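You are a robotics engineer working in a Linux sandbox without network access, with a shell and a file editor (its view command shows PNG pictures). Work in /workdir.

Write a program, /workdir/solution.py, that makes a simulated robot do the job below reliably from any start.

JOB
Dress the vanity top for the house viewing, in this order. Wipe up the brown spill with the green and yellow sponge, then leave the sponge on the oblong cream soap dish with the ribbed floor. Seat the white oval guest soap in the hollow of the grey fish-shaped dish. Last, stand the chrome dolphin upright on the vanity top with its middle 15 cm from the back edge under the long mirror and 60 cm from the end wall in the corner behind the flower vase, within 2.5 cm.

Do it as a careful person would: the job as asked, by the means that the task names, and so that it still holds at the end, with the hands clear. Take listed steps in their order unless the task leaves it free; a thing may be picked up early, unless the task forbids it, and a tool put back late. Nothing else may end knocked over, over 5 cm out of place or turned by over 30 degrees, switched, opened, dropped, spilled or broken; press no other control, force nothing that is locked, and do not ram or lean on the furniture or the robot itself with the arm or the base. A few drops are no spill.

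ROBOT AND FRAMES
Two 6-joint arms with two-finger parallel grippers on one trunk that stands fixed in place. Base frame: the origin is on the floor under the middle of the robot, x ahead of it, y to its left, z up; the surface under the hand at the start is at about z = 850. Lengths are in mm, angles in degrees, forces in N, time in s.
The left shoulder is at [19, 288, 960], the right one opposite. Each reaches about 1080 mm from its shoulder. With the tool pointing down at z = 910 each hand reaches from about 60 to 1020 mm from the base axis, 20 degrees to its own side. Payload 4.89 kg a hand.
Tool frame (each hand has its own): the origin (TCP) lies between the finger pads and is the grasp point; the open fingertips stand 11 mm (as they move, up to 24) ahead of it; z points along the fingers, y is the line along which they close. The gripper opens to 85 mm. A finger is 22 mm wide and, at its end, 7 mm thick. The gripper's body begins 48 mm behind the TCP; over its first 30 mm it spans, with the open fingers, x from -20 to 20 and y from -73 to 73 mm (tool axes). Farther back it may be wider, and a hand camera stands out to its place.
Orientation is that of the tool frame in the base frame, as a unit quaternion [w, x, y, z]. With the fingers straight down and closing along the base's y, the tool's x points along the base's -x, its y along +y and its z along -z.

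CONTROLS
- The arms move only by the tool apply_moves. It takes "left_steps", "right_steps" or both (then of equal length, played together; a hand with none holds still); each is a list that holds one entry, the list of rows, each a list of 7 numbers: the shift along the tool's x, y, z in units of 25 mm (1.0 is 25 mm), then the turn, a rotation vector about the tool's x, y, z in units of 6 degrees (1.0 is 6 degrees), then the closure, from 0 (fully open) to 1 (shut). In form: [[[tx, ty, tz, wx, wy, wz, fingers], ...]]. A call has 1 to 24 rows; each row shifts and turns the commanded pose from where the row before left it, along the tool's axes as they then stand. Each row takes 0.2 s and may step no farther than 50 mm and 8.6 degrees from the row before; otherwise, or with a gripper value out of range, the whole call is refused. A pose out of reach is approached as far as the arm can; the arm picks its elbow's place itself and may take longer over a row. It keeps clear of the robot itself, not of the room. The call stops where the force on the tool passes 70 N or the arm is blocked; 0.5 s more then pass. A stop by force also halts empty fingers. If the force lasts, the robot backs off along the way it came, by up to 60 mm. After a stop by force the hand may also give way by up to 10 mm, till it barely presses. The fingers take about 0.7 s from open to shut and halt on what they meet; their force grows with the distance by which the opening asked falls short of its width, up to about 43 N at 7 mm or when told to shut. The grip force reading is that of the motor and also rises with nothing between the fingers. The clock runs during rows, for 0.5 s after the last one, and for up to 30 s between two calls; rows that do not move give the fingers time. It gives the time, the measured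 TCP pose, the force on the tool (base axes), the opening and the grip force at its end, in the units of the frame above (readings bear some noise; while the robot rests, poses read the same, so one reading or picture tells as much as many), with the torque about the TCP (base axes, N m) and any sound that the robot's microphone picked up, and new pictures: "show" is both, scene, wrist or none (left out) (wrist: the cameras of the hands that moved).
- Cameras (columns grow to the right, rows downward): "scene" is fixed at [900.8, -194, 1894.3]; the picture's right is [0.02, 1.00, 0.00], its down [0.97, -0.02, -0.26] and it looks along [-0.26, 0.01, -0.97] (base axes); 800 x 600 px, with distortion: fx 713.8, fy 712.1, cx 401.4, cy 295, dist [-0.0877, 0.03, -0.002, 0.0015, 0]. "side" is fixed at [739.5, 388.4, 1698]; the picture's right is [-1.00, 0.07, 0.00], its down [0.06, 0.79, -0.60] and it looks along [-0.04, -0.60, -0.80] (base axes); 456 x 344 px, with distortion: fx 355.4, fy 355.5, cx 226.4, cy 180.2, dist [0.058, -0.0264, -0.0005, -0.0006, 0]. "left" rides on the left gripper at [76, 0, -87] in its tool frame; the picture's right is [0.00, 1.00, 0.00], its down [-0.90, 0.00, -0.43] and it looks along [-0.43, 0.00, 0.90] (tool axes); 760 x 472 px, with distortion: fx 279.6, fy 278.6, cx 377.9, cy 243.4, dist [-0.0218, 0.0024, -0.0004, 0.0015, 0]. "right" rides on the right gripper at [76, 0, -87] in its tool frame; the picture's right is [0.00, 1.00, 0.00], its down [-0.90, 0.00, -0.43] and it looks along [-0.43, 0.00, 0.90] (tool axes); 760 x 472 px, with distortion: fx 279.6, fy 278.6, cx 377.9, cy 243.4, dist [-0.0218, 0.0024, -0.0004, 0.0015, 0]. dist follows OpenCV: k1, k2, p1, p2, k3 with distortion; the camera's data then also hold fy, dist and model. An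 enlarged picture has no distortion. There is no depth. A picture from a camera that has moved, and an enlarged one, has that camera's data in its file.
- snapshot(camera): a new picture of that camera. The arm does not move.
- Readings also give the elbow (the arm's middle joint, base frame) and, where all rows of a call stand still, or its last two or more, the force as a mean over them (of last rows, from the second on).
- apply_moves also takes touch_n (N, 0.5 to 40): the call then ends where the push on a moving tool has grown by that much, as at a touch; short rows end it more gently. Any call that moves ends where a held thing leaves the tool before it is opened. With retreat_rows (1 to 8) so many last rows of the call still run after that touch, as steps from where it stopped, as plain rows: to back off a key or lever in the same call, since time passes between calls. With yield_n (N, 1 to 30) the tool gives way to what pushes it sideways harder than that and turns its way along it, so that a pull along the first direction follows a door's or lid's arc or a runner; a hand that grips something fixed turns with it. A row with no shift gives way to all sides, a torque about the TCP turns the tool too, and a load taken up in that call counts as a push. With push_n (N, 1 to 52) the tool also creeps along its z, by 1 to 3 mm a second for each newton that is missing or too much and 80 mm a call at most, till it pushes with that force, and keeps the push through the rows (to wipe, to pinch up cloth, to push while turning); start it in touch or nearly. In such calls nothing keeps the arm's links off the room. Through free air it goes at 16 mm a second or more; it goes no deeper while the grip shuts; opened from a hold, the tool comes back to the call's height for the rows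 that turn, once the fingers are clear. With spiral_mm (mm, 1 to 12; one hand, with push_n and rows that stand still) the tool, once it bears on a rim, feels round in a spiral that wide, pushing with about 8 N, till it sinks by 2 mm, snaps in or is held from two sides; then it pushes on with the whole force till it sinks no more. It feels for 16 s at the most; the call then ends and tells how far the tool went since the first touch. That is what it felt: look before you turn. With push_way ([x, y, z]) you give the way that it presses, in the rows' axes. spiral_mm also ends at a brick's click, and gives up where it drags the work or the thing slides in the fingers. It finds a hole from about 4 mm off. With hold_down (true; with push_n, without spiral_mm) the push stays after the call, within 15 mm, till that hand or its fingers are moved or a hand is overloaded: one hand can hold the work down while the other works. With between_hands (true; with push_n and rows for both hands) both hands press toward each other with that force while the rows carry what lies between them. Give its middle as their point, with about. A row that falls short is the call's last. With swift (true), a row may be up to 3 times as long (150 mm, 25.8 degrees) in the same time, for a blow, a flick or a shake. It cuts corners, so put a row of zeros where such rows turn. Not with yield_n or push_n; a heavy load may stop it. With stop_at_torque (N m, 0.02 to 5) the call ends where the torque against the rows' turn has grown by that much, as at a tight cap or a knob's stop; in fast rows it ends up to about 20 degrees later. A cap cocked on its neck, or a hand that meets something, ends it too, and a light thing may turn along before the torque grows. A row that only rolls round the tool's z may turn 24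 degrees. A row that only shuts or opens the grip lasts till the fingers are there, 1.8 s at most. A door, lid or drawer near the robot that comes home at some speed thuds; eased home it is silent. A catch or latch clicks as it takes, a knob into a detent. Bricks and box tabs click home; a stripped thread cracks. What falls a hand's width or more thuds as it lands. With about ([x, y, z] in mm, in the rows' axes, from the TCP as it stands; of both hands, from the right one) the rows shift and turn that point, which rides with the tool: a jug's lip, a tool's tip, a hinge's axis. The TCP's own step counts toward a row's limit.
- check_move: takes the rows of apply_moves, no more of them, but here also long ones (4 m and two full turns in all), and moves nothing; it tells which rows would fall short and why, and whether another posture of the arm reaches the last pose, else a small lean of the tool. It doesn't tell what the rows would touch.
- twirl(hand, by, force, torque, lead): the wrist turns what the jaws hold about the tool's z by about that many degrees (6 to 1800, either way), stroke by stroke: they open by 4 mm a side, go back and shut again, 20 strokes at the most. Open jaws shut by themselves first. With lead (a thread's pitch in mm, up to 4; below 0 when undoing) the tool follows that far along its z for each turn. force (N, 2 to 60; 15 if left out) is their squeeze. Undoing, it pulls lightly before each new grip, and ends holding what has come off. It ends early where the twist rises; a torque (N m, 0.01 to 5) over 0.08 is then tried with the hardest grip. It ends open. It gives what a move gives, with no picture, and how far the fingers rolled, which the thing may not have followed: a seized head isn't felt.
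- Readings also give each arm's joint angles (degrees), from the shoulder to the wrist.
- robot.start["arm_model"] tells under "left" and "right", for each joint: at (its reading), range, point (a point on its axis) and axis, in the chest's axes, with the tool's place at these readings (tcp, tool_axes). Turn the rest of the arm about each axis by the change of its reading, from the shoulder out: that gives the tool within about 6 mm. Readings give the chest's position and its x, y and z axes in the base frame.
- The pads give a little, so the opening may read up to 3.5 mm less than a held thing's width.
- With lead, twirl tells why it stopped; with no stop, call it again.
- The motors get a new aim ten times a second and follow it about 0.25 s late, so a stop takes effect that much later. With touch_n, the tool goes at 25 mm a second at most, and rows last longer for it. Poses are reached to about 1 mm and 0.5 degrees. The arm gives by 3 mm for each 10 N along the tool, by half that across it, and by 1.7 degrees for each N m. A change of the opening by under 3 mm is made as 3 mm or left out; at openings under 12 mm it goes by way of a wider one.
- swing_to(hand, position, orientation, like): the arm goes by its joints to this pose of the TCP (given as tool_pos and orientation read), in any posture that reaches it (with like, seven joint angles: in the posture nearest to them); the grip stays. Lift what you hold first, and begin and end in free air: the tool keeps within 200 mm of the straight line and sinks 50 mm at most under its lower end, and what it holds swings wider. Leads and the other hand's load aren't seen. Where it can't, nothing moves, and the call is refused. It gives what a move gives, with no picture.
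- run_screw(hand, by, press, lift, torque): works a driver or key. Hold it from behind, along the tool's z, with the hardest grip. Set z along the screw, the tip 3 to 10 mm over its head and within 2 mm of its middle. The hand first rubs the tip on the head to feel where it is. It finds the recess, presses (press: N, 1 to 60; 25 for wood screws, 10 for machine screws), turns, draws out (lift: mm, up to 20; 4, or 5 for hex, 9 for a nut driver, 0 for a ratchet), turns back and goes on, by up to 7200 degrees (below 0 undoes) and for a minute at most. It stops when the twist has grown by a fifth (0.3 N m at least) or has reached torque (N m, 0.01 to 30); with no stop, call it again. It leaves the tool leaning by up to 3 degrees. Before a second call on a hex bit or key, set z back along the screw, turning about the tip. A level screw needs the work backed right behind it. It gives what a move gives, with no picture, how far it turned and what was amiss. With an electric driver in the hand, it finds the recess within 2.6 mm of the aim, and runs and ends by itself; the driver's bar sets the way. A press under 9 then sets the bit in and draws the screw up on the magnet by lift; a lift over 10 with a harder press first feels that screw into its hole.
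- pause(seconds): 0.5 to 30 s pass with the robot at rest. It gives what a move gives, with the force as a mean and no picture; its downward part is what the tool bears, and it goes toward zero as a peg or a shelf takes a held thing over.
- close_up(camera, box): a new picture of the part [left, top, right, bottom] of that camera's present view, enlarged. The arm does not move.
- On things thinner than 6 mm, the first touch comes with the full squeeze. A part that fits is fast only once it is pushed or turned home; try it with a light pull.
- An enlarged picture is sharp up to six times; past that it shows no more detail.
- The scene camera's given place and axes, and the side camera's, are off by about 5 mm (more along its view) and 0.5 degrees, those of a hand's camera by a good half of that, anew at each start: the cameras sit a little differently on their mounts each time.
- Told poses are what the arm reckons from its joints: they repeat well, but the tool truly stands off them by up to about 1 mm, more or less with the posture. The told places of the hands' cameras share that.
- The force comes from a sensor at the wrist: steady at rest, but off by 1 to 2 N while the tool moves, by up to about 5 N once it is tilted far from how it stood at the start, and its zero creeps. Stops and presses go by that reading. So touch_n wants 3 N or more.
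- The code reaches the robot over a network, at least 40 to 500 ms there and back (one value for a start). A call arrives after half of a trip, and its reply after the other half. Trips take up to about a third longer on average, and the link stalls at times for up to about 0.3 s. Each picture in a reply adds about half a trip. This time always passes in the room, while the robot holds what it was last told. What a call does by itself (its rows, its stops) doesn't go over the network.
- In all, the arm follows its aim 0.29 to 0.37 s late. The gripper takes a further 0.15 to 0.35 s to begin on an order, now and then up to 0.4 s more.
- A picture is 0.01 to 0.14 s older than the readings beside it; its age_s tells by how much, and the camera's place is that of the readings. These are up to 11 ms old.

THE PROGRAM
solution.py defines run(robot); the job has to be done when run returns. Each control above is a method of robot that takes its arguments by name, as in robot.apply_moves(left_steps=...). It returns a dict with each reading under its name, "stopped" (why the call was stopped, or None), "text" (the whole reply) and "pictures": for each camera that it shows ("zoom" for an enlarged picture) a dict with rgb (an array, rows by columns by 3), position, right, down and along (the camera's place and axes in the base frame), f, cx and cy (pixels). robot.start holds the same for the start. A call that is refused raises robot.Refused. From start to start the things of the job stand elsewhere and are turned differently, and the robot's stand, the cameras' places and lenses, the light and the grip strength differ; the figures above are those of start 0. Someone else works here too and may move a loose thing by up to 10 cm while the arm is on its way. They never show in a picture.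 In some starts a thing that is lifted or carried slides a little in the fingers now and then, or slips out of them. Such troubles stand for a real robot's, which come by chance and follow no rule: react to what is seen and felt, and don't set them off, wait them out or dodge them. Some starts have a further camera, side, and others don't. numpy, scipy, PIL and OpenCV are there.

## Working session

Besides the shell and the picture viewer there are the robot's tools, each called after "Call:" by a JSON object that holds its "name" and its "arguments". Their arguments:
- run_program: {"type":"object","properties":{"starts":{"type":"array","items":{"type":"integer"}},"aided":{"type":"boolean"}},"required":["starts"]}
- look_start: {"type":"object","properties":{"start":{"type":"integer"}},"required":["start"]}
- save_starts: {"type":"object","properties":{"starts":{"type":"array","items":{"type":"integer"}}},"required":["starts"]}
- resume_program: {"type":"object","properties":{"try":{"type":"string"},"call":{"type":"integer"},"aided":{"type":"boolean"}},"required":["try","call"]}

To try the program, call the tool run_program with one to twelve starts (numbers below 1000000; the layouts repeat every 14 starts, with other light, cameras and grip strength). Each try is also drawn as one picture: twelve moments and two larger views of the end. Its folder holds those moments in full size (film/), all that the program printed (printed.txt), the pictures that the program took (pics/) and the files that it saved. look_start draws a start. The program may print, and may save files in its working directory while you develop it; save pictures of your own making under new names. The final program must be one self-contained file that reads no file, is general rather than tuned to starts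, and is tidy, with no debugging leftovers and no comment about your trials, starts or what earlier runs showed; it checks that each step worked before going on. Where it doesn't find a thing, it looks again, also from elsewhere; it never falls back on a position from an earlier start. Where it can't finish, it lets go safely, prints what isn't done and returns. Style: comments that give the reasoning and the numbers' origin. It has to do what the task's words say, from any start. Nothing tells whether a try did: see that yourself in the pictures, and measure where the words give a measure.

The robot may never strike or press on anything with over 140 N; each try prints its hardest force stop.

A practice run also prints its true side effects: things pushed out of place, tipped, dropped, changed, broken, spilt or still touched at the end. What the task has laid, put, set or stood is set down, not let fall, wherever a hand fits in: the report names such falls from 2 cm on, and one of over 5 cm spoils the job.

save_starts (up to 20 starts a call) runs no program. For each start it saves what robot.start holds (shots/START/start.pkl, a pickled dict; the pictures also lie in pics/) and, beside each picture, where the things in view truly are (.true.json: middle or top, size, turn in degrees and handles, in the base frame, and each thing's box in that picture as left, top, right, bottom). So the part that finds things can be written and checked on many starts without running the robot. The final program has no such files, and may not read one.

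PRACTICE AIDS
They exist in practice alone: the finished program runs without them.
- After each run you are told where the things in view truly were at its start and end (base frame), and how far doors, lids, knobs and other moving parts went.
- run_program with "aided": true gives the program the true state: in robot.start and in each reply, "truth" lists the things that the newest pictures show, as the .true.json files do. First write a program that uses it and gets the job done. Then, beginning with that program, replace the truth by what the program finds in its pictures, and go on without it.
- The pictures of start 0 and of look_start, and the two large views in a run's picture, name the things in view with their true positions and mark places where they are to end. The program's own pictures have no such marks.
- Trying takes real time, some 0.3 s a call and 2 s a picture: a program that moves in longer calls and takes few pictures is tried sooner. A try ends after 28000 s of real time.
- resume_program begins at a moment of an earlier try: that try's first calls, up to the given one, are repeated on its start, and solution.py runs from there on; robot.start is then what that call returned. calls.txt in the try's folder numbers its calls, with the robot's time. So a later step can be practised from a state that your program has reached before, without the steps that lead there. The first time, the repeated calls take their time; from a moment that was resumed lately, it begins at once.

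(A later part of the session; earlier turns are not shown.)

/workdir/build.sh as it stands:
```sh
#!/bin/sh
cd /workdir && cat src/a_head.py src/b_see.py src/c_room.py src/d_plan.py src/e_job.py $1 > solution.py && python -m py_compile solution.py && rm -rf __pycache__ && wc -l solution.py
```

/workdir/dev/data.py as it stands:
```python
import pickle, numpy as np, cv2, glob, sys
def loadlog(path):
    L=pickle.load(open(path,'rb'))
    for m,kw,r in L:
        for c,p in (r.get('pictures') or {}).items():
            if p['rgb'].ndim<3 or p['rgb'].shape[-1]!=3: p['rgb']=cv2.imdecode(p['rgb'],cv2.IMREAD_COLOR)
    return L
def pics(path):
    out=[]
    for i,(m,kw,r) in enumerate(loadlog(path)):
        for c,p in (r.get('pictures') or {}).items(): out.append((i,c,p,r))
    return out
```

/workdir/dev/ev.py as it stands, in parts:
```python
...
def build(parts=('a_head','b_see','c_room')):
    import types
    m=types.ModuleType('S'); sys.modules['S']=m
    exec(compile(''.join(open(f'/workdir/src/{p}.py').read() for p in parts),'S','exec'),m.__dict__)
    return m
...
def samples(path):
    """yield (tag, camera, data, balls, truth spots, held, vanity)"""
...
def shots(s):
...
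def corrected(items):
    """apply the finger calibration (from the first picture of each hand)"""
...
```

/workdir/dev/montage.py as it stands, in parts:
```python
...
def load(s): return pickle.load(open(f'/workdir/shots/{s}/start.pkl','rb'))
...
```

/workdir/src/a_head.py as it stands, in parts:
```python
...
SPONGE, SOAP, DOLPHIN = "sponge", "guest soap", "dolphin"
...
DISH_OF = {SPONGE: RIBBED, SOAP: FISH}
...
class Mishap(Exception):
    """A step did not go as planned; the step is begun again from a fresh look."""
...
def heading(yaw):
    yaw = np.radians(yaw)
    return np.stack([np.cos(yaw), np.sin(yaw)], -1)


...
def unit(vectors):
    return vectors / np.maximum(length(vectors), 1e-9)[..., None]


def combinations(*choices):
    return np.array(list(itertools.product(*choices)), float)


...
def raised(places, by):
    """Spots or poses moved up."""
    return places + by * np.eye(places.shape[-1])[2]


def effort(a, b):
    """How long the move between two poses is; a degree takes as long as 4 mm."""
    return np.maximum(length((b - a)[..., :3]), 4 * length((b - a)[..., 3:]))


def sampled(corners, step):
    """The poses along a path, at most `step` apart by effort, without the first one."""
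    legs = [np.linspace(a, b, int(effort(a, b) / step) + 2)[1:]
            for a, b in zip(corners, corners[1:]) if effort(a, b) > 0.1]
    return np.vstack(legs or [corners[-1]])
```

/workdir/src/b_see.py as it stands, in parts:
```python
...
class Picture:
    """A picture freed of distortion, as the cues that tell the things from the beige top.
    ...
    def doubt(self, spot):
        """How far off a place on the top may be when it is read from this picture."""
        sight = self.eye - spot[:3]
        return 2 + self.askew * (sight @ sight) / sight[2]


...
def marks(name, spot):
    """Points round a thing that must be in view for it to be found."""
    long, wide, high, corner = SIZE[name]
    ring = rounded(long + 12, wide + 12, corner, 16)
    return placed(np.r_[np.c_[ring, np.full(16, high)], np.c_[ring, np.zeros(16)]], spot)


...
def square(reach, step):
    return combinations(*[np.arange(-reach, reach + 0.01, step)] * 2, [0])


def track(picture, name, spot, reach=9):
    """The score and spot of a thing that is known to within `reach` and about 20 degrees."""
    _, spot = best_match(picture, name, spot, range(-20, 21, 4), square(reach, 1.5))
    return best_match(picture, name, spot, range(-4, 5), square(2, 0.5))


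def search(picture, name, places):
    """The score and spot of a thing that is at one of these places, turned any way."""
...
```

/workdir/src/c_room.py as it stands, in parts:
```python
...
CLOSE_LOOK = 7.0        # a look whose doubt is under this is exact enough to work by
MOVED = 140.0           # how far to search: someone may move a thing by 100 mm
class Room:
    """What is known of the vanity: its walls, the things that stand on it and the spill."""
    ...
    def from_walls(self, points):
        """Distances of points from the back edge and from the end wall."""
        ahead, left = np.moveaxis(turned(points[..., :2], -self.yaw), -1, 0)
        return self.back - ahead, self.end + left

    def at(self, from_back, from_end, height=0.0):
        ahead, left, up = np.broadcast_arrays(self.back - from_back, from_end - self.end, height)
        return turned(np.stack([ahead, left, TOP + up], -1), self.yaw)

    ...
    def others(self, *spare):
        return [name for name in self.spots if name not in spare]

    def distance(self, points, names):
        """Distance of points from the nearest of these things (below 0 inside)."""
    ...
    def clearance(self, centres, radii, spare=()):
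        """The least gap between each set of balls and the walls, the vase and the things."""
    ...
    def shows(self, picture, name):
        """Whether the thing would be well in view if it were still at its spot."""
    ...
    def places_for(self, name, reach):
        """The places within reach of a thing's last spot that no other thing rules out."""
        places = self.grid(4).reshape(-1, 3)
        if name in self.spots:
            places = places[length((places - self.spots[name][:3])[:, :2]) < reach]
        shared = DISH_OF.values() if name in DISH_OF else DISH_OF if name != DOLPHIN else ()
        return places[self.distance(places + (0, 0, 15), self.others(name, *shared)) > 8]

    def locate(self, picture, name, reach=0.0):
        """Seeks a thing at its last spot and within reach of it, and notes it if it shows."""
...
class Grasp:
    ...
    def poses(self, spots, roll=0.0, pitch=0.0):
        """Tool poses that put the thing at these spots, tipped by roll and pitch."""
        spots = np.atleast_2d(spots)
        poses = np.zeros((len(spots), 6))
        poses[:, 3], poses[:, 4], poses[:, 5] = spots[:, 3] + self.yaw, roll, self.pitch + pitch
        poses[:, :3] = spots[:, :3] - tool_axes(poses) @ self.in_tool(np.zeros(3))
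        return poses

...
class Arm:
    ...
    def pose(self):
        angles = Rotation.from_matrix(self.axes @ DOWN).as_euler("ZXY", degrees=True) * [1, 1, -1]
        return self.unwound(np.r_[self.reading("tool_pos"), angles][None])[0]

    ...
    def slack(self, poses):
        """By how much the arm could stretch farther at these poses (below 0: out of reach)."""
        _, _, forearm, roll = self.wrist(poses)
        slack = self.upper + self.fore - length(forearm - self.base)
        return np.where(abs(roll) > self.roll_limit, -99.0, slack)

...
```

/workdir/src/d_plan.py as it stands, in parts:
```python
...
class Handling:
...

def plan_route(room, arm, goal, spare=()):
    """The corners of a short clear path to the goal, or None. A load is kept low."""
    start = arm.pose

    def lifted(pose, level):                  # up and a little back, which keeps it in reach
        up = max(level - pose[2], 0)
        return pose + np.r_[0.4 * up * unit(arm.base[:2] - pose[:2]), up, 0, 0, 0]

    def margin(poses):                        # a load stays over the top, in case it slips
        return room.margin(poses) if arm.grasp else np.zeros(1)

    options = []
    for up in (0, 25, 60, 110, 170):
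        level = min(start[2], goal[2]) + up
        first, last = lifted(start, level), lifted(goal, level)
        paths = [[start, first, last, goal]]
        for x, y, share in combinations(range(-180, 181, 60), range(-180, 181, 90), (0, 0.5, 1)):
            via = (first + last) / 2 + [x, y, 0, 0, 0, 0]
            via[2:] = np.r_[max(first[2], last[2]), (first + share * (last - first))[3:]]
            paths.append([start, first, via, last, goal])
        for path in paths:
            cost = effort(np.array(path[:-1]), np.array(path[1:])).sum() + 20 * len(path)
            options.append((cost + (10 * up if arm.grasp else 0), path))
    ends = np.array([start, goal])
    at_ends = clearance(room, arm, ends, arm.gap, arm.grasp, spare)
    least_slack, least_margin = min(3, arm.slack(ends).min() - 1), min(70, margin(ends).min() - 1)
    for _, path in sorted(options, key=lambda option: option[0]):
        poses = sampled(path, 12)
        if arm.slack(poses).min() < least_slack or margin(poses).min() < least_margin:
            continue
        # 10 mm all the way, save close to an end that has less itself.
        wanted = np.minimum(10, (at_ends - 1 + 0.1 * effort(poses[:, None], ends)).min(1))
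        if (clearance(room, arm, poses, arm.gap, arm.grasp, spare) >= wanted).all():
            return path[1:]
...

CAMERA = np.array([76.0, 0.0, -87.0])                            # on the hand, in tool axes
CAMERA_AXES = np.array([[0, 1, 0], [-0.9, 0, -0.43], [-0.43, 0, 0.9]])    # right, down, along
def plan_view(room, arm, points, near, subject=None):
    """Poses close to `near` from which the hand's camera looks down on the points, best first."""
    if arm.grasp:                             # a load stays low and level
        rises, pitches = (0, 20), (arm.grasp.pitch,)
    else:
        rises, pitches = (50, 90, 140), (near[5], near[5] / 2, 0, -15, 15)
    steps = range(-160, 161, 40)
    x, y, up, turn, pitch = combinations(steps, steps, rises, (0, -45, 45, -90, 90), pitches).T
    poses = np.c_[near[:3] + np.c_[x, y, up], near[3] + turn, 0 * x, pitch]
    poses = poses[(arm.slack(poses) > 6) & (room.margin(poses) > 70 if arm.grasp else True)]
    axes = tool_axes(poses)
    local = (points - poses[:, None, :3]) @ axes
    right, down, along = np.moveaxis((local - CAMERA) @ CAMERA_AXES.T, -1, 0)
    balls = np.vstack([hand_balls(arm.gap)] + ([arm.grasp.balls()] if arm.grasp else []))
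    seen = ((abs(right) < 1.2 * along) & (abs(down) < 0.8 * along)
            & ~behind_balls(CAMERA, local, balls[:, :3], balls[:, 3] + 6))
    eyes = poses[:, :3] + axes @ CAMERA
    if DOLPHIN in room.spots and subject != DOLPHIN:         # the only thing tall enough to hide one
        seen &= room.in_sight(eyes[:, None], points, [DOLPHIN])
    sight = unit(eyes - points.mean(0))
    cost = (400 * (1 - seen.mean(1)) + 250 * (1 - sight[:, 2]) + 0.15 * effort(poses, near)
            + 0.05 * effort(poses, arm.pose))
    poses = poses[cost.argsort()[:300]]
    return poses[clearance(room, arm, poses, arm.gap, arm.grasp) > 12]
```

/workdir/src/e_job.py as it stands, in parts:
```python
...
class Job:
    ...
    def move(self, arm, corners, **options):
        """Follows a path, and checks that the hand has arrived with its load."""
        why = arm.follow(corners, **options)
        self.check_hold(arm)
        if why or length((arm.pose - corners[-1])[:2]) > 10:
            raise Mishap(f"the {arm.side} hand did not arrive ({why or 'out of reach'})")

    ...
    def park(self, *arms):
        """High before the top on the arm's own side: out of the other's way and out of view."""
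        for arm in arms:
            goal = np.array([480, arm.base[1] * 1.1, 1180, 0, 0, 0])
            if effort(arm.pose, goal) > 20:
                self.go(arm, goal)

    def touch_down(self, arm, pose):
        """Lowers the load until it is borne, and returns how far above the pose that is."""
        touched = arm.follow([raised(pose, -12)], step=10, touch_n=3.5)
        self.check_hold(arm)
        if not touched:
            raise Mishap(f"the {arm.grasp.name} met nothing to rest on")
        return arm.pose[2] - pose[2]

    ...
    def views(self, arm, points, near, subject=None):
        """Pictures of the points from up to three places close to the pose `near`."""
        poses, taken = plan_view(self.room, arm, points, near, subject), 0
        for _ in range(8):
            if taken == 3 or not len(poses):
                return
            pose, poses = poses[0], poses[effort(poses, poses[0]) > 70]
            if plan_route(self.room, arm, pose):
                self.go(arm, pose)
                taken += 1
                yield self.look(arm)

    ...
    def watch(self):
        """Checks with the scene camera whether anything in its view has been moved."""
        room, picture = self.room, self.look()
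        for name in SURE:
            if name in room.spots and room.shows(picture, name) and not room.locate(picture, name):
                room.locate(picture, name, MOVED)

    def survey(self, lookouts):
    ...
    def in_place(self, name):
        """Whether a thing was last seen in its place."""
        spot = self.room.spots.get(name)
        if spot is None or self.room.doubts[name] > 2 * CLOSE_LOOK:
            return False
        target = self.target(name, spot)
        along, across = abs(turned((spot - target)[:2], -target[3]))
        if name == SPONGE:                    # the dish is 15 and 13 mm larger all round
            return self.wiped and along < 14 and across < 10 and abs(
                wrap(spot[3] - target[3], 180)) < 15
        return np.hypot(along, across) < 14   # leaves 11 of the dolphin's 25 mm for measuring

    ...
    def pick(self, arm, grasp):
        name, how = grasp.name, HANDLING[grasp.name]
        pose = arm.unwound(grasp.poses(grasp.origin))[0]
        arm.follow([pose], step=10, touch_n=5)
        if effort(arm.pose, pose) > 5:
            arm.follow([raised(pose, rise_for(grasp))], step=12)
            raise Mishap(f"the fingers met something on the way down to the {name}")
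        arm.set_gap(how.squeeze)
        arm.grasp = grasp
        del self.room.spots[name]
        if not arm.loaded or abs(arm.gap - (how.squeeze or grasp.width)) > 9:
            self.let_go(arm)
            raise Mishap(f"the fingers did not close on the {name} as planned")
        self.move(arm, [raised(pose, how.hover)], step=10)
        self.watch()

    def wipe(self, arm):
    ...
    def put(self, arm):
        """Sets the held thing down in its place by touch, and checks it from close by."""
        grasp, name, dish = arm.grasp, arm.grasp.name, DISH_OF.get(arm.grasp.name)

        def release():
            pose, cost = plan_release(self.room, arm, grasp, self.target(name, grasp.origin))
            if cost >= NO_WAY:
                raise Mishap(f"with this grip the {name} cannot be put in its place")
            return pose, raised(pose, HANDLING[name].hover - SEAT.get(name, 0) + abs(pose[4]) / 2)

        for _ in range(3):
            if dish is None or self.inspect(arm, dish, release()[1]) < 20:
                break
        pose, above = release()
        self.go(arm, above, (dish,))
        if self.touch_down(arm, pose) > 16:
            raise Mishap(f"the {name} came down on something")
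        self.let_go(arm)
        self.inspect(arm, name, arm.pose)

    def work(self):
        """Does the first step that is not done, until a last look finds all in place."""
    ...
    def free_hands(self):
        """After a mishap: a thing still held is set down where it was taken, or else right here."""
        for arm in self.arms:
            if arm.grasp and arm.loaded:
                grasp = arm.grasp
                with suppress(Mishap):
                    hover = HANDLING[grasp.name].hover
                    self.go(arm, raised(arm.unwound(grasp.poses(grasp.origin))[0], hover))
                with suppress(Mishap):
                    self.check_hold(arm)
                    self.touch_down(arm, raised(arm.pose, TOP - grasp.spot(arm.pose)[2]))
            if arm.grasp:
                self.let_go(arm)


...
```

```bash
cd /workdir && python - <<'EOF'
p='src/d_plan.py'; s=open(p).read()
a=s.index('        for x, y, share in combinations(range(-180, 181, 60)'); b=s.index('        for path in paths:')
s=s[:a]+'''        for x, y, share in combinations(range(-180, 181, 30), range(-180, 181, 90), (0, 0.5, 1)):
            rest = np.r_[max(first[2], last[2]), (first + share * (last - first))[3:]]
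            out, back = (np.r_[end[:2] + (x, y), rest] for end in (first, last))
            paths += [[start, first, (out + back) / 2, last, goal],       # a bow to one side
                      [start, first, out, back, last, goal]]              # out, along and back
'''+s[b:]
s=s.replace("min(70, margin(ends).min() - 1)","min(55, margin(ends).min() - 1)")
s=s.replace("rises, pitches = (0, 20), (arm.grasp.pitch,)","rises, pitches = (0, 6), (arm.grasp.pitch,)")
open(p,'w').write(s)

p='src/e_job.py'; s=open(p).read()
s=s.replace('''        self.move(arm, [raised(pose, how.hover)], step=10)
        self.watch()
''','''        gripped = arm.gap
        self.move(arm, [raised(pose, how.hover)], step=10)
        if name != SPONGE and arm.gap < gripped - 0.7:    # both are round: a slide narrows the grip
            raise Mishap(f"the {name} slid down in the fingers")
        self.watch()
''')
s=s.replace('''        if self.touch_down(arm, pose) > 16:
            raise Mishap(f"the {name} came down on something")
''','''        if self.touch_down(arm, pose) > 16 and dish:
            raise Mishap(f"the {name} came down on the rim")
''')
s=s.replace('''        for arm in self.arms:
            if arm.grasp and arm.loaded:
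''','''        for arm in self.arms:
            if arm.grasp:                     # a grip that went slack may hold yet: read it afresh
                arm.reply = self.robot.pause(seconds=1)
            if arm.grasp and arm.loaded:
''')
s=s.replace('''            if name in room.spots and room.shows(picture, name) and not room.locate(picture, name):
                room.locate(picture, name, MOVED)
''','''            if name in room.spots and room.shows(picture, name):
                if not (room.locate(picture, name) or room.locate(picture, name, MOVED)):
                    room.doubts[name] = np.inf
''')
s=s.replace('''        spot = self.room.spots.get(name)
        if spot is None or self.room.doubts[name] > 2 * CLOSE_LOOK:
            return False
''','''        spot, doubts = self.room.spots.get(name), self.room.doubts
        if spot is None or max(doubts[name], doubts[DISH_OF.get(name, name)]) > 2 * CLOSE_LOOK:
            return False
''')
open(p,'w').write(s)
EOF
cat > dev/dry.py <<'EOF'
"""Planner dry runs on (perturbed) layouts with a kinematic stand-in and perfect perception."""
from ev import *
S=build(('a_head','b_see','c_room','d_plan','e_job'))
import ev; ev.S=S
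from scipy.spatial.transform import Rotation as Rot
S.mount_error=lambda *a: np.zeros(3); S.Picture=lambda *a: None; S.track=lambda p,n,spot,r:(1,spot)
class Fake:
    class Refused(Exception): pass
    def __init__(s,start): s.start=start; s.state={k:v for k,v in start.items() if k not in('pictures','arm_model')}; s.high={}; s.rows=0; s.least=99
    def pause(s,seconds): return dict(s.state)
    def apply_moves(s,left_steps=None,right_steps=None,**kw):
        h,st=('left',left_steps) if left_steps else ('right',right_steps); arm=getattr(s.job,h)
        p=np.array(s.state[h+'_tool_pos']);R=Rot.from_quat(np.roll(s.state[h+'_orientation'],-1)); s.state=dict(s.state,stopped=None)
        for r in st[0]:
            s.rows+=1; assert np.linalg.norm(r[:3])<=2 and np.linalg.norm(r[3:6])<=8.6/6 and 0<=r[6]<=1
            p=p+R.apply(np.array(r[:3])*25);R=R*Rot.from_rotvec(np.array(r[3:6])*6,degrees=True)
            if arm.grasp: n=arm.grasp.name; s.high[n]=max(s.high.get(n,0),round(p[2]-850-arm.grasp.point[2]))
        if kw.get('touch_n')==3.5: p=p+[0,0,12]; s.state['stopped']='touch'
        gap=85*(1-r[6]); held=gap<43 and (s.width is not None)
        s.state.update({h+'_tool_pos':list(p),h+'_orientation':list(np.roll(R.as_quat(),1)),h+'_finger_gap':max(gap,s.width) if held else gap,h+'_finger_force':10 if held else 0})
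        return dict(s.state)
class Dry(S.Job):
    def look(s,arm=None): return None
    def refine(s,*a): pass
    def watch(s): pass
    def survey(s,l): s.park(*s.arms)
    def inspect(s,arm,name,near):
        for _ in s.views(arm,S.marks(name,s.room.spots[name]),near,name): s.room.doubts[name]=4; return 0
        raise S.Mishap(f'no view of {name}')
    def pick(s,arm,g): s.robot.width=42 if g.name==S.SPONGE else g.width; s.robot.gr.append(f'{arm.side[0]}{g.yaw}/{g.pitch}'); super().pick(arm,g)
    def remains(s,arm,st):
        for _ in s.views(arm,np.c_[st.mean(0)+45*S.heading(np.arange(0,360,20)),np.full(18,850)],arm.pose): return []
        raise S.Mishap('no view of spill')
def layout(st,seed):
    d=pickle.load(open(f'../shots/{st}/start.pkl','rb')); _,_,_,_,T,_,v=next(shots(st))
    room=S.Room(); room.back,room.end=v[0]+250,850-v[1]; room.spots=dict(T); room.doubts={n:4 for n in T}
    g=S.square(50,2)[:,:2]; room.spill=v[:2]+(-82,78)+g[((g/(39,29))**2).sum(1)<1]; what=''
    rng=np.random.default_rng(seed*100+st)
    while seed:
        n=list(S.SURE)[rng.integers(5)]; sp=T[n]+np.r_[rng.uniform(40,100)*S.heading(rng.uniform(0,360)),0,rng.uniform(-25,25)]
        ring=S.marks(n,sp)[16:]+(0,0,10); room.spots[n]=sp
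        if room.distance(ring,room.others(n)).min()>10 and room.margin(ring).min()>10 and room.distance(np.c_[room.spill,np.full(len(room.spill),860)],[n]).min()>15 and np.linalg.norm(sp[:2]-room.at(150,600)[:2])>(110 if n in(S.FISH,S.RIBBED) else 0):
            what=f'{n} {np.round(sp-T[n]).astype(int)[:2]}'; break
        room.spots[n]=T[n]
    return d,room,what
def one(st,seed):
    d,room,what=layout(st,seed); f=Fake(d); f.width=None; f.gr=[]; job=Dry(f); f.job=job; job.room=room; t=time.time(); log=[]
    for a in range(3):
        try: job.free_hands(); job.work(); break
        except S.Mishap as m: log.append(str(m))
    else: log.append('FAILED')
    return f'{st}/{seed} {what}: {f.gr} high {list(f.high.values())} rows {f.rows} {time.time()-t:.0f}s {log}',log,f
if __name__=='__main__':
    for seed in map(int,sys.argv[1].split(',')):
        for st in (map(int,sys.argv[2].split(',')) if len(sys.argv)>2 else range(14)):
            text,log,f=one(st,seed)
            if log or max(f.high.values(),default=0)>58 or len(sys.argv)>2 or seed==0: print(text,flush=True)
EOF
cd dev && export OMP_NUM_THREADS=1 OPENBLAS_NUM_THREADS=1 && (timeout 560 python dry.py 0,1,2 > /tmp/a.txt 2>&1 & timeout 560 python dry.py 3,4,5 > /tmp/b.txt 2>&1; wait; cat /tmp/a.txt /tmp/b.txt)
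```

```text
0/0 : ['l0/10', 'r0/0', 'r180/0'] high [46, 48, 20] rows 262 11s []
1/0 : ['r0/20', 'r0/0', 'r180/0'] high [46, 48, 20] rows 296 12s []
2/0 : ['l180/0', 'r0/0', 'r180/0'] high [46, 42, 20] rows 275 12s []
3/0 : ['l0/-30', 'r0/-20', 'r180/0'] high [46, 52, 20] rows 271 12s []
4/0 : ['r180/30', 'r0/0', 'r180/0'] high [46, 48, 20] rows 316 13s []
5/0 : ['r0/20', 'r0/-10', 'r180/0'] high [46, 50, 20] rows 334 12s []
6/0 : ['l0/-20', 'r180/0', 'r180/0'] high [46, 48, 20] rows 315 13s []
7/0 : ['l0/30', 'r0/20', 'r180/10'] high [49, 48, 20] rows 316 8s []
8/0 : ['r0/10', 'r180/0', 'r180/0'] high [46, 48, 20] rows 282 8s []
9/0 : ['l0/0', 'r180/10', 'r180/0'] high [46, 48, 20] rows 276 6s []
10/0 : ['l180/0', 'r180/0', 'r180/0'] high [44, 102, 20] rows 310 12s []
11/0 : ['l180/0', 'r90/20', 'r180/0'] high [46, 42, 20] rows 275 9s []
12/0 : ['l0/-10', 'r0/-20', 'r180/0'] high [46, 48, 20] rows 322 10s []
13/0 : ['r0/0', 'r180/0', 'r180/0'] high [46, 48, 20] rows 319 11s []
10/1 fish dish [-17 -69]: ['l180/0', 'r180/0', 'r180/0'] high [44, 102, 20] rows 303 12s []
10/2 guest soap [-37 -17]: ['l180/0', 'r180/0', 'r180/0'] high [44, 67, 20] rows 314 12s []
10/3 fish dish [ 1 55]: ['l180/0', 'r180/0', 'r180/0'] high [44, 67, 20] rows 323 10s []
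12/3 fish dish [-1 73]: ['l0/-10', 'r0/-20', 'r180/0'] high [46, 102, 20] rows 326 12s []
10/4 ribbed dish [ 57 -73]: ['r180/30', 'r180/0', 'r180/0'] high [46, 102, 20] rows 330 16s []
10/5 fish dish [40  3]: ['l180/0', 'r180/10', 'r180/0'] high [44, 102, 20] rows 314 16s []
```

```bash
cd /workdir/dev && cat > t1.py <<'EOF'
from dry import *
pr=S.plan_route
def plan(room,arm,goal,spare=()):
    t=time.time(); p=pr(room,arm,goal,spare)
    if arm.grasp and p is not None and max(x[2] for x in p)-850-arm.grasp.point[2]>58:
        print('start',np.round(arm.pose),[np.round(x).tolist() for x in p],'%.1fs'%(time.time()-t)); print({n:np.round(s).tolist() for n,s in room.spots.items()},room.back)
        print('ends',S.clearance(room,arm,np.array([arm.pose,goal]),arm.gap,arm.grasp))
        for x in (630,660,900,930,960):
            print(x,[np.round(S.clearance(room,arm,np.array([[x,y,arm.pose[2],yaw,0,arm.pose[5]] for y in range(-470,-150,20)]),arm.gap,arm.grasp).min()) for yaw in range(-180,180,30)])
    return p
S.plan_route=plan
one(10,0); one(12,3)
EOF
python t1.py
```

```text
start [ 773. -467.  921.   73.    0.   -0.] [[749.0, -465.0, 981.0, 73.0, 0.0, 0.0], [921.0, -461.0, 981.0, 73.0, 0.0, 0.0], [852.0, -96.0, 981.0, 112.0, 0.0, 0.0], [872.0, -88.0, 927.0, 112.0, 0.0, 0.0]] 3.6s
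{'ribbed dish': [876.0, 112.0, 850.0, -130.0], 'fish dish': [872.0, -128.0, 850.0, -113.0], 'dolphin': [787.0, -368.0, 850.0, -180.0], 'sponge': [876.0, 112.0, 862.0, -130.0]} 1030.0
ends [29.50564996 19.        ]
630 [np.float64(14.0), np.float64(17.0), np.float64(27.0), np.float64(20.0), np.float64(27.0), np.float64(40.0), np.float64(36.0), np.float64(40.0), np.float64(27.0), np.float64(20.0), np.float64(27.0), np.float64(17.0)]
660 [np.float64(13.0), np.float64(13.0), np.float64(-2.0), np.float64(-8.0), np.float64(-2.0), np.float64(16.0), np.float64(17.0), np.float64(16.0), np.float64(-2.0), np.float64(-8.0), np.float64(-2.0), np.float64(13.0)]
900 [np.float64(3.0), np.float64(8.0), np.float64(-5.0), np.float64(-9.0), np.float64(-5.0), np.float64(8.0), np.float64(10.0), np.float64(8.0), np.float64(-5.0), np.float64(-9.0), np.float64(-5.0), np.float64(8.0)]
930 [np.float64(-27.0), np.float64(-16.0), np.float64(11.0), np.float64(4.0), np.float64(11.0), np.float64(15.0), np.float64(11.0), np.float64(17.0), np.float64(11.0), np.float64(4.0), np.float64(11.0), np.float64(-16.0)]
960 [np.float64(-57.0), np.float64(-46.0), np.float64(-19.0), np.float64(-26.0), np.float64(-19.0), np.float64(-13.0), np.float64(-19.0), np.float64(-13.0), np.float64(-19.0), np.float64(-26.0), np.float64(-19.0), np.float64(-46.0)]
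start [ 773. -467.  921.   73.    0.   -0.] [[749.0, -465.0, 981.0, 73.0, 0.0, 0.0], [921.0, -461.0, 981.0, 73.0, 0.0, 0.0], [852.0, -96.0, 981.0, 112.0, 0.0, 0.0], [872.0, -88.0, 927.0, 112.0, 0.0, 0.0]] 4.5s
{'ribbed dish': [876.0, 112.0, 850.0, -130.0], 'fish dish': [872.0, -128.0, 850.0, -113.0], 'dolphin': [787.0, -368.0, 850.0, -180.0], 'sponge': [876.0, 112.0, 862.0, -130.0]} 1030.0
ends [29.50564996 19.        ]
630 [np.float64(14.0), np.float64(17.0), np.float64(27.0), np.float64(20.0), np.float64(27.0), np.float64(40.0), np.float64(36.0), np.float64(40.0), np.float64(27.0), np.float64(20.0), np.float64(27.0), np.float64(17.0)]
660 [np.float64(13.0), np.float64(13.0), np.float64(-2.0), np.float64(-8.0), np.float64(-2.0), np.float64(16.0), np.float64(17.0), np.float64(16.0), np.float64(-2.0), np.float64(-8.0), np.float64(-2.0), np.float64(13.0)]
900 [np.float64(3.0), np.float64(8.0), np.float64(-5.0), np.float64(-9.0), np.float64(-5.0), np.float64(8.0), np.float64(10.0), np.float64(8.0), np.float64(-5.0), np.float64(-9.0), np.float64(-5.0), np.float64(8.0)]
930 [np.float64(-27.0), np.float64(-16.0), np.float64(11.0), np.float64(4.0), np.float64(11.0), np.float64(15.0), np.float64(11.0), np.float64(17.0), np.float64(11.0), np.float64(4.0), np.float64(11.0), np.float64(-16.0)]
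960 [np.float64(-57.0), np.float64(-46.0), np.float64(-19.0), np.float64(-26.0), np.float64(-19.0), np.float64(-13.0), np.float64(-19.0), np.float64(-13.0), np.float64(-19.0), np.float64(-26.0), np.float64(-19.0), np.float64(-46.0)]
start [ 792. -463.  920.  -44.    0.  -20.] [[768.0, -462.0, 980.0, -44.0, 0.0, -20.0], [911.0, -439.0, 980.0, -149.0, 0.0, -20.0], [873.0, -237.0, 980.0, -149.0, 0.0, -20.0], [894.0, -232.0, 926.0, -149.0, 0.0, -20.0]] 2.2s
{'ribbed dish': [909.0, 115.0, 850.0, -160.0], 'fish dish': [898.0, -110.0, 850.0, -149.0], 'dolphin': [807.0, -377.0, 850.0, 180.0], 'sponge': [909.0, 115.0, 862.0, -160.0]} 1030.0
ends [24.23523497 42.30964664]
630 [np.float64(64.0), np.float64(68.0), np.float64(58.0), np.float64(37.0), np.float64(31.0), np.float64(24.0), np.float64(14.0), np.float64(23.0), np.float64(31.0), np.float64(37.0), np.float64(58.0), np.float64(68.0)]
660 [np.float64(39.0), np.float64(42.0), np.float64(29.0), np.float64(9.0), np.float64(3.0), np.float64(-2.0), np.float64(-7.0), np.float64(-2.0), np.float64(3.0), np.float64(9.0), np.float64(29.0), np.float64(42.0)]
900 [np.float64(-7.0), np.float64(-16.0), np.float64(-24.0), np.float64(-22.0), np.float64(-15.0), np.float64(-17.0), np.float64(-30.0), np.float64(-17.0), np.float64(-15.0), np.float64(-22.0), np.float64(-24.0), np.float64(-16.0)]
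930 [np.float64(-7.0), np.float64(-4.0), np.float64(-1.0), np.float64(-2.0), np.float64(-13.0), np.float64(-47.0), np.float64(-60.0), np.float64(-47.0), np.float64(-13.0), np.float64(-2.0), np.float64(-1.0), np.float64(-5.0)]
960 [np.float64(-18.0), np.float64(-13.0), np.float64(-5.0), np.float64(-26.0), np.float64(-43.0), np.float64(-77.0), np.float64(-90.0), np.float64(-77.0), np.float64(-43.0), np.float64(-26.0), np.float64(-5.0), np.float64(-13.0)]
start [ 792. -463.  920.  -44.    0.  -20.] [[768.0, -462.0, 980.0, -44.0, 0.0, -20.0], [911.0, -439.0, 980.0, -149.0, 0.0, -20.0], [873.0, -237.0, 980.0, -149.0, 0.0, -20.0], [894.0, -232.0, 926.0, -149.0, 0.0, -20.0]] 2.3s
{'ribbed dish': [909.0, 115.0, 850.0, -160.0], 'fish dish': [898.0, -110.0, 850.0, -149.0], 'dolphin': [807.0, -377.0, 850.0, 180.0], 'sponge': [909.0, 115.0, 862.0, -160.0]} 1030.0
ends [24.23523497 42.30964664]
630 [np.float64(64.0), np.float64(68.0), np.float64(58.0), np.float64(37.0), np.float64(31.0), np.float64(24.0), np.float64(14.0), np.float64(23.0), np.float64(31.0), np.float64(37.0), np.float64(58.0), np.float64(68.0)]
660 [np.float64(39.0), np.float64(42.0), np.float64(29.0), np.float64(9.0), np.float64(3.0), np.float64(-2.0), np.float64(-7.0), np.float64(-2.0), np.float64(3.0), np.float64(9.0), np.float64(29.0), np.float64(42.0)]
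900 [np.float64(-7.0), np.float64(-16.0), np.float64(-24.0), np.float64(-22.0), np.float64(-15.0), np.float64(-17.0), np.float64(-30.0), np.float64(-17.0), np.float64(-15.0), np.float64(-22.0), np.float64(-24.0), np.float64(-16.0)]
930 [np.float64(-7.0), np.float64(-4.0), np.float64(-1.0), np.float64(-2.0), np.float64(-13.0), np.float64(-47.0), np.float64(-60.0), np.float64(-47.0), np.float64(-13.0), np.float64(-2.0), np.float64(-1.0), np.float64(-5.0)]
960 [np.float64(-18.0), np.float64(-13.0), np.float64(-5.0), np.float64(-26.0), np.float64(-43.0), np.float64(-77.0), np.float64(-90.0), np.float64(-77.0), np.float64(-43.0), np.float64(-26.0), np.float64(-5.0), np.float64(-13.0)]
```

```bash
cd /workdir && python - <<'EOF'
p='src/d_plan.py'; s=open(p).read()
a=s.index('def plan_route('); b=s.index('CAMERA = np.array')
s=s[:a]+'''# Ways round what is in the way: how much higher, how far aside in x and y, how much turned, and
# whether as a bow through one waypoint (0) or as out, along and back (1).
DETOURS = combinations((0, 25, 60, 110, 170), range(-180, 181, 20), range(-180, 181, 90),
                       range(-120, 121, 30), (0, 1))


def plan_route(room, arm, goal, spare=()):
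    """The corners of a short clear path to the goal, or None.

    A load is kept low and away from the top's edges, in case it slips.
    """
    ends = np.array([arm.pose, goal])
    at_ends = clearance(room, arm, ends, arm.gap, arm.grasp, spare)

    def free(poses):
        # 10 mm of room all the way, save close to an end that has less itself.
        wanted = np.minimum(10, (at_ends - 1 + 0.1 * effort(poses[:, None], ends)).min(1))
        good = clearance(room, arm, poses, arm.gap, arm.grasp, spare) >= wanted
        if arm.grasp:
            good &= room.margin(poses) >= min(50, room.margin(ends).min() - 1)
        return good & (arm.slack(poses) >= min(3, arm.slack(ends).min() - 1))

    up, x, y, turn, spread = DETOURS.T
    # Each end is left upward and a little toward the shoulder, which keeps the hand in reach.
    first, last = (end + np.outer(np.maximum(ends[:, 2].min() + up - end[2], 0),
                                  [*0.4 * unit(arm.base[:2] - end[:2]), 1, 0, 0, 0]) for end in ends)
    via = (first + last) / 2 + np.c_[x, y, abs(first - last)[:, 2] / 2, turn, 0 * x, 0 * x]
    along = (last - first) * np.outer(spread, [0.5, 0.5, 0, 0, 0, 0])
    paths = np.stack(np.broadcast_arrays(ends[0], first, via - along, via + along, last, goal), 1)
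    cost = effort(paths[:, :-1], paths[:, 1:]).sum(1) + abs(DETOURS) @ [0.1, 0.1, 0.1, 0.5, 10]
    if arm.grasp:
        cost += 20 * up + 4 * np.maximum(90 - room.margin(paths[:, 2:4]).min(1), 0)
    for batch in np.array_split(paths[cost.argsort()], 50):
        for path in batch[free(batch[:, 1:5].reshape(-1, 6)).reshape(-1, 4).all(1)]:
            if free(sampled(path, 12)).all():
                return path[1:]
    return None


'''+s[b:]
open(p,'w').write(s)
EOF
cd dev && export OMP_NUM_THREADS=1 OPENBLAS_NUM_THREADS=1 && (timeout 570 python dry.py 0,1,2,6 > /tmp/a.txt 2>&1 & timeout 570 python dry.py 3,4,5,7 > /tmp/b.txt 2>&1; wait; cat /tmp/a.txt /tmp/b.txt)
```

```text
Traceback (most recent call last):
  File "/workdir/dev/dry.py", line 56, in <module>
    text,log,f=one(st,seed)
               ~~~^^^^^^^^^
  File "/workdir/dev/dry.py", line 49, in one
    try: job.free_hands(); job.work(); break
                           ~~~~~~~~^^
  File "S", line 1106, in work
  File "S", line 1004, in reach_for
  File "/workdir/dev/dry.py", line 28, in inspect
    for _ in s.views(arm,S.marks(name,s.room.spots[name]),near,name): s.room.doubts[name]=4; return 0
             ~~~~~~~^^^^^^^^^^^^^^^^^^^^^^^^^^^^^^^^^^^^^^^^^^^^^^^^
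  File "S", line 899, in views
ValueError: The truth value of an array with more than one element is ambiguous. Use a.any() or a.all()
Traceback (most recent call last):
  File "/workdir/dev/dry.py", line 56, in <module>
    text,log,f=one(st,seed)
               ~~~^^^^^^^^^
  File "/workdir/dev/dry.py", line 49, in one
    try: job.free_hands(); job.work(); break
                           ~~~~~~~~^^
  File "S", line 1106, in work
  File "S", line 1004, in reach_for
  File "/workdir/dev/dry.py", line 28, in inspect
    for _ in s.views(arm,S.marks(name,s.room.spots[name]),near,name): s.room.doubts[name]=4; return 0
             ~~~~~~~^^^^^^^^^^^^^^^^^^^^^^^^^^^^^^^^^^^^^^^^^^^^^^^^
  File "S", line 899, in views
ValueError: The truth value of an array with more than one element is ambiguous. Use a.any() or a.all()
```

```bash
cd /workdir && sed -i 's/if plan_route(self.room, arm, pose):/if plan_route(self.room, arm, pose) is not None:/' src/e_job.py && cd dev && export OMP_NUM_THREADS=1 OPENBLAS_NUM_THREADS=1 && (timeout 570 python dry.py 0,1,2 > /tmp/a.txt 2>&1 & timeout 570 python dry.py 3,4,5 > /tmp/b.txt 2>&1; wait; cat /tmp/a.txt /tmp/b.txt)
```

```text
0/0 : ['l0/10', 'r0/0', 'r180/0'] high [46, 48, 20] rows 279 7s []
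1/0 : ['r0/20', 'r0/0', 'r180/0'] high [46, 48, 20] rows 311 7s []
2/0 : ['l180/0', 'r0/0', 'r180/0'] high [46, 42, 20] rows 284 6s []
3/0 : ['l0/-30', 'r0/-20', 'r180/0'] high [46, 52, 20] rows 284 9s []
4/0 : ['r180/30', 'r0/0', 'r180/0'] high [46, 48, 20] rows 335 8s []
5/0 : ['r0/20', 'r0/-10', 'r180/0'] high [46, 50, 20] rows 351 7s []
6/0 : ['l0/-20', 'r180/0', 'r180/0'] high [46, 48, 20] rows 330 9s []
7/0 : ['l0/30', 'r0/20', 'r180/10'] high [49, 48, 20] rows 330 8s []
8/0 : ['r0/10', 'r180/0', 'r180/0'] high [46, 48, 20] rows 292 5s []
9/0 : ['l0/0', 'r180/10', 'r180/0'] high [46, 48, 20] rows 290 8s []
10/0 : ['l180/0', 'r180/0', 'r180/0'] high [44, 48, 20] rows 327 8s []
11/0 : ['l180/0', 'r90/20', 'r180/0'] high [46, 42, 20] rows 288 5s []
12/0 : ['l0/-10', 'r0/-20', 'r180/0'] high [46, 48, 20] rows 329 9s []
13/0 : ['r0/0', 'r180/0', 'r180/0'] high [46, 48, 20] rows 328 7s []
```

```bash
cd /workdir && ./build.sh src/z_dev.py && cat > dev/false.py <<'EOF'
from ev import *
for path in sorted(glob.glob(f'../runs/{sys.argv[1]}_start*/log.pkl')):
    for tag,c,p,balls,T,held,v in corrected(samples(path)):
        i=int(tag.split(':')[1])
        if c not in('left','right') or i==0: continue
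        room=S.Room(); room.back,room.end=v[0]+250,850-v[1]; room.spots={n:x for n,x in T.items() if n!=held}
        P=S.Picture(p,(balls[0],balls[1]+5),0,.008)
        for n in room.spots:
            d=P.doubt(T[n])
            if not room.shows(P,n) or (5<d and i>9): continue
            pl=room.places_for(n,140); pl=pl[np.linalg.norm(pl[:,:2]-T[n][:2],axis=1)>(90 if n==S.DOLPHIN else 55)]
            ts,tsp=S.track(P,n,T[n],9); fs,fsp=S.search(P,n,pl)
            near=min((np.linalg.norm(x[:2]-fsp[:2]),k) for k,x in T.items())
            print(tag,n.replace(' ','_'),'%.1f %.2f %.2f'%(d,ts,fs),np.round(room.from_walls(fsp)[0]),'%.0f'%near[0],near[1].replace(' ','_'),flush=True)
EOF
cd dev && export OMP_NUM_THREADS=1 OPENBLAS_NUM_THREADS=1 && (nohup python false.py 008 > /tmp/false.txt 2>&1 &) && (nohup python dry.py 6,7,8,9,10,11,12,13,14,15,16,17 > /tmp/dry.txt 2>&1 &) ; sleep 2; echo started
```

```text
1229 solution.py
started
```

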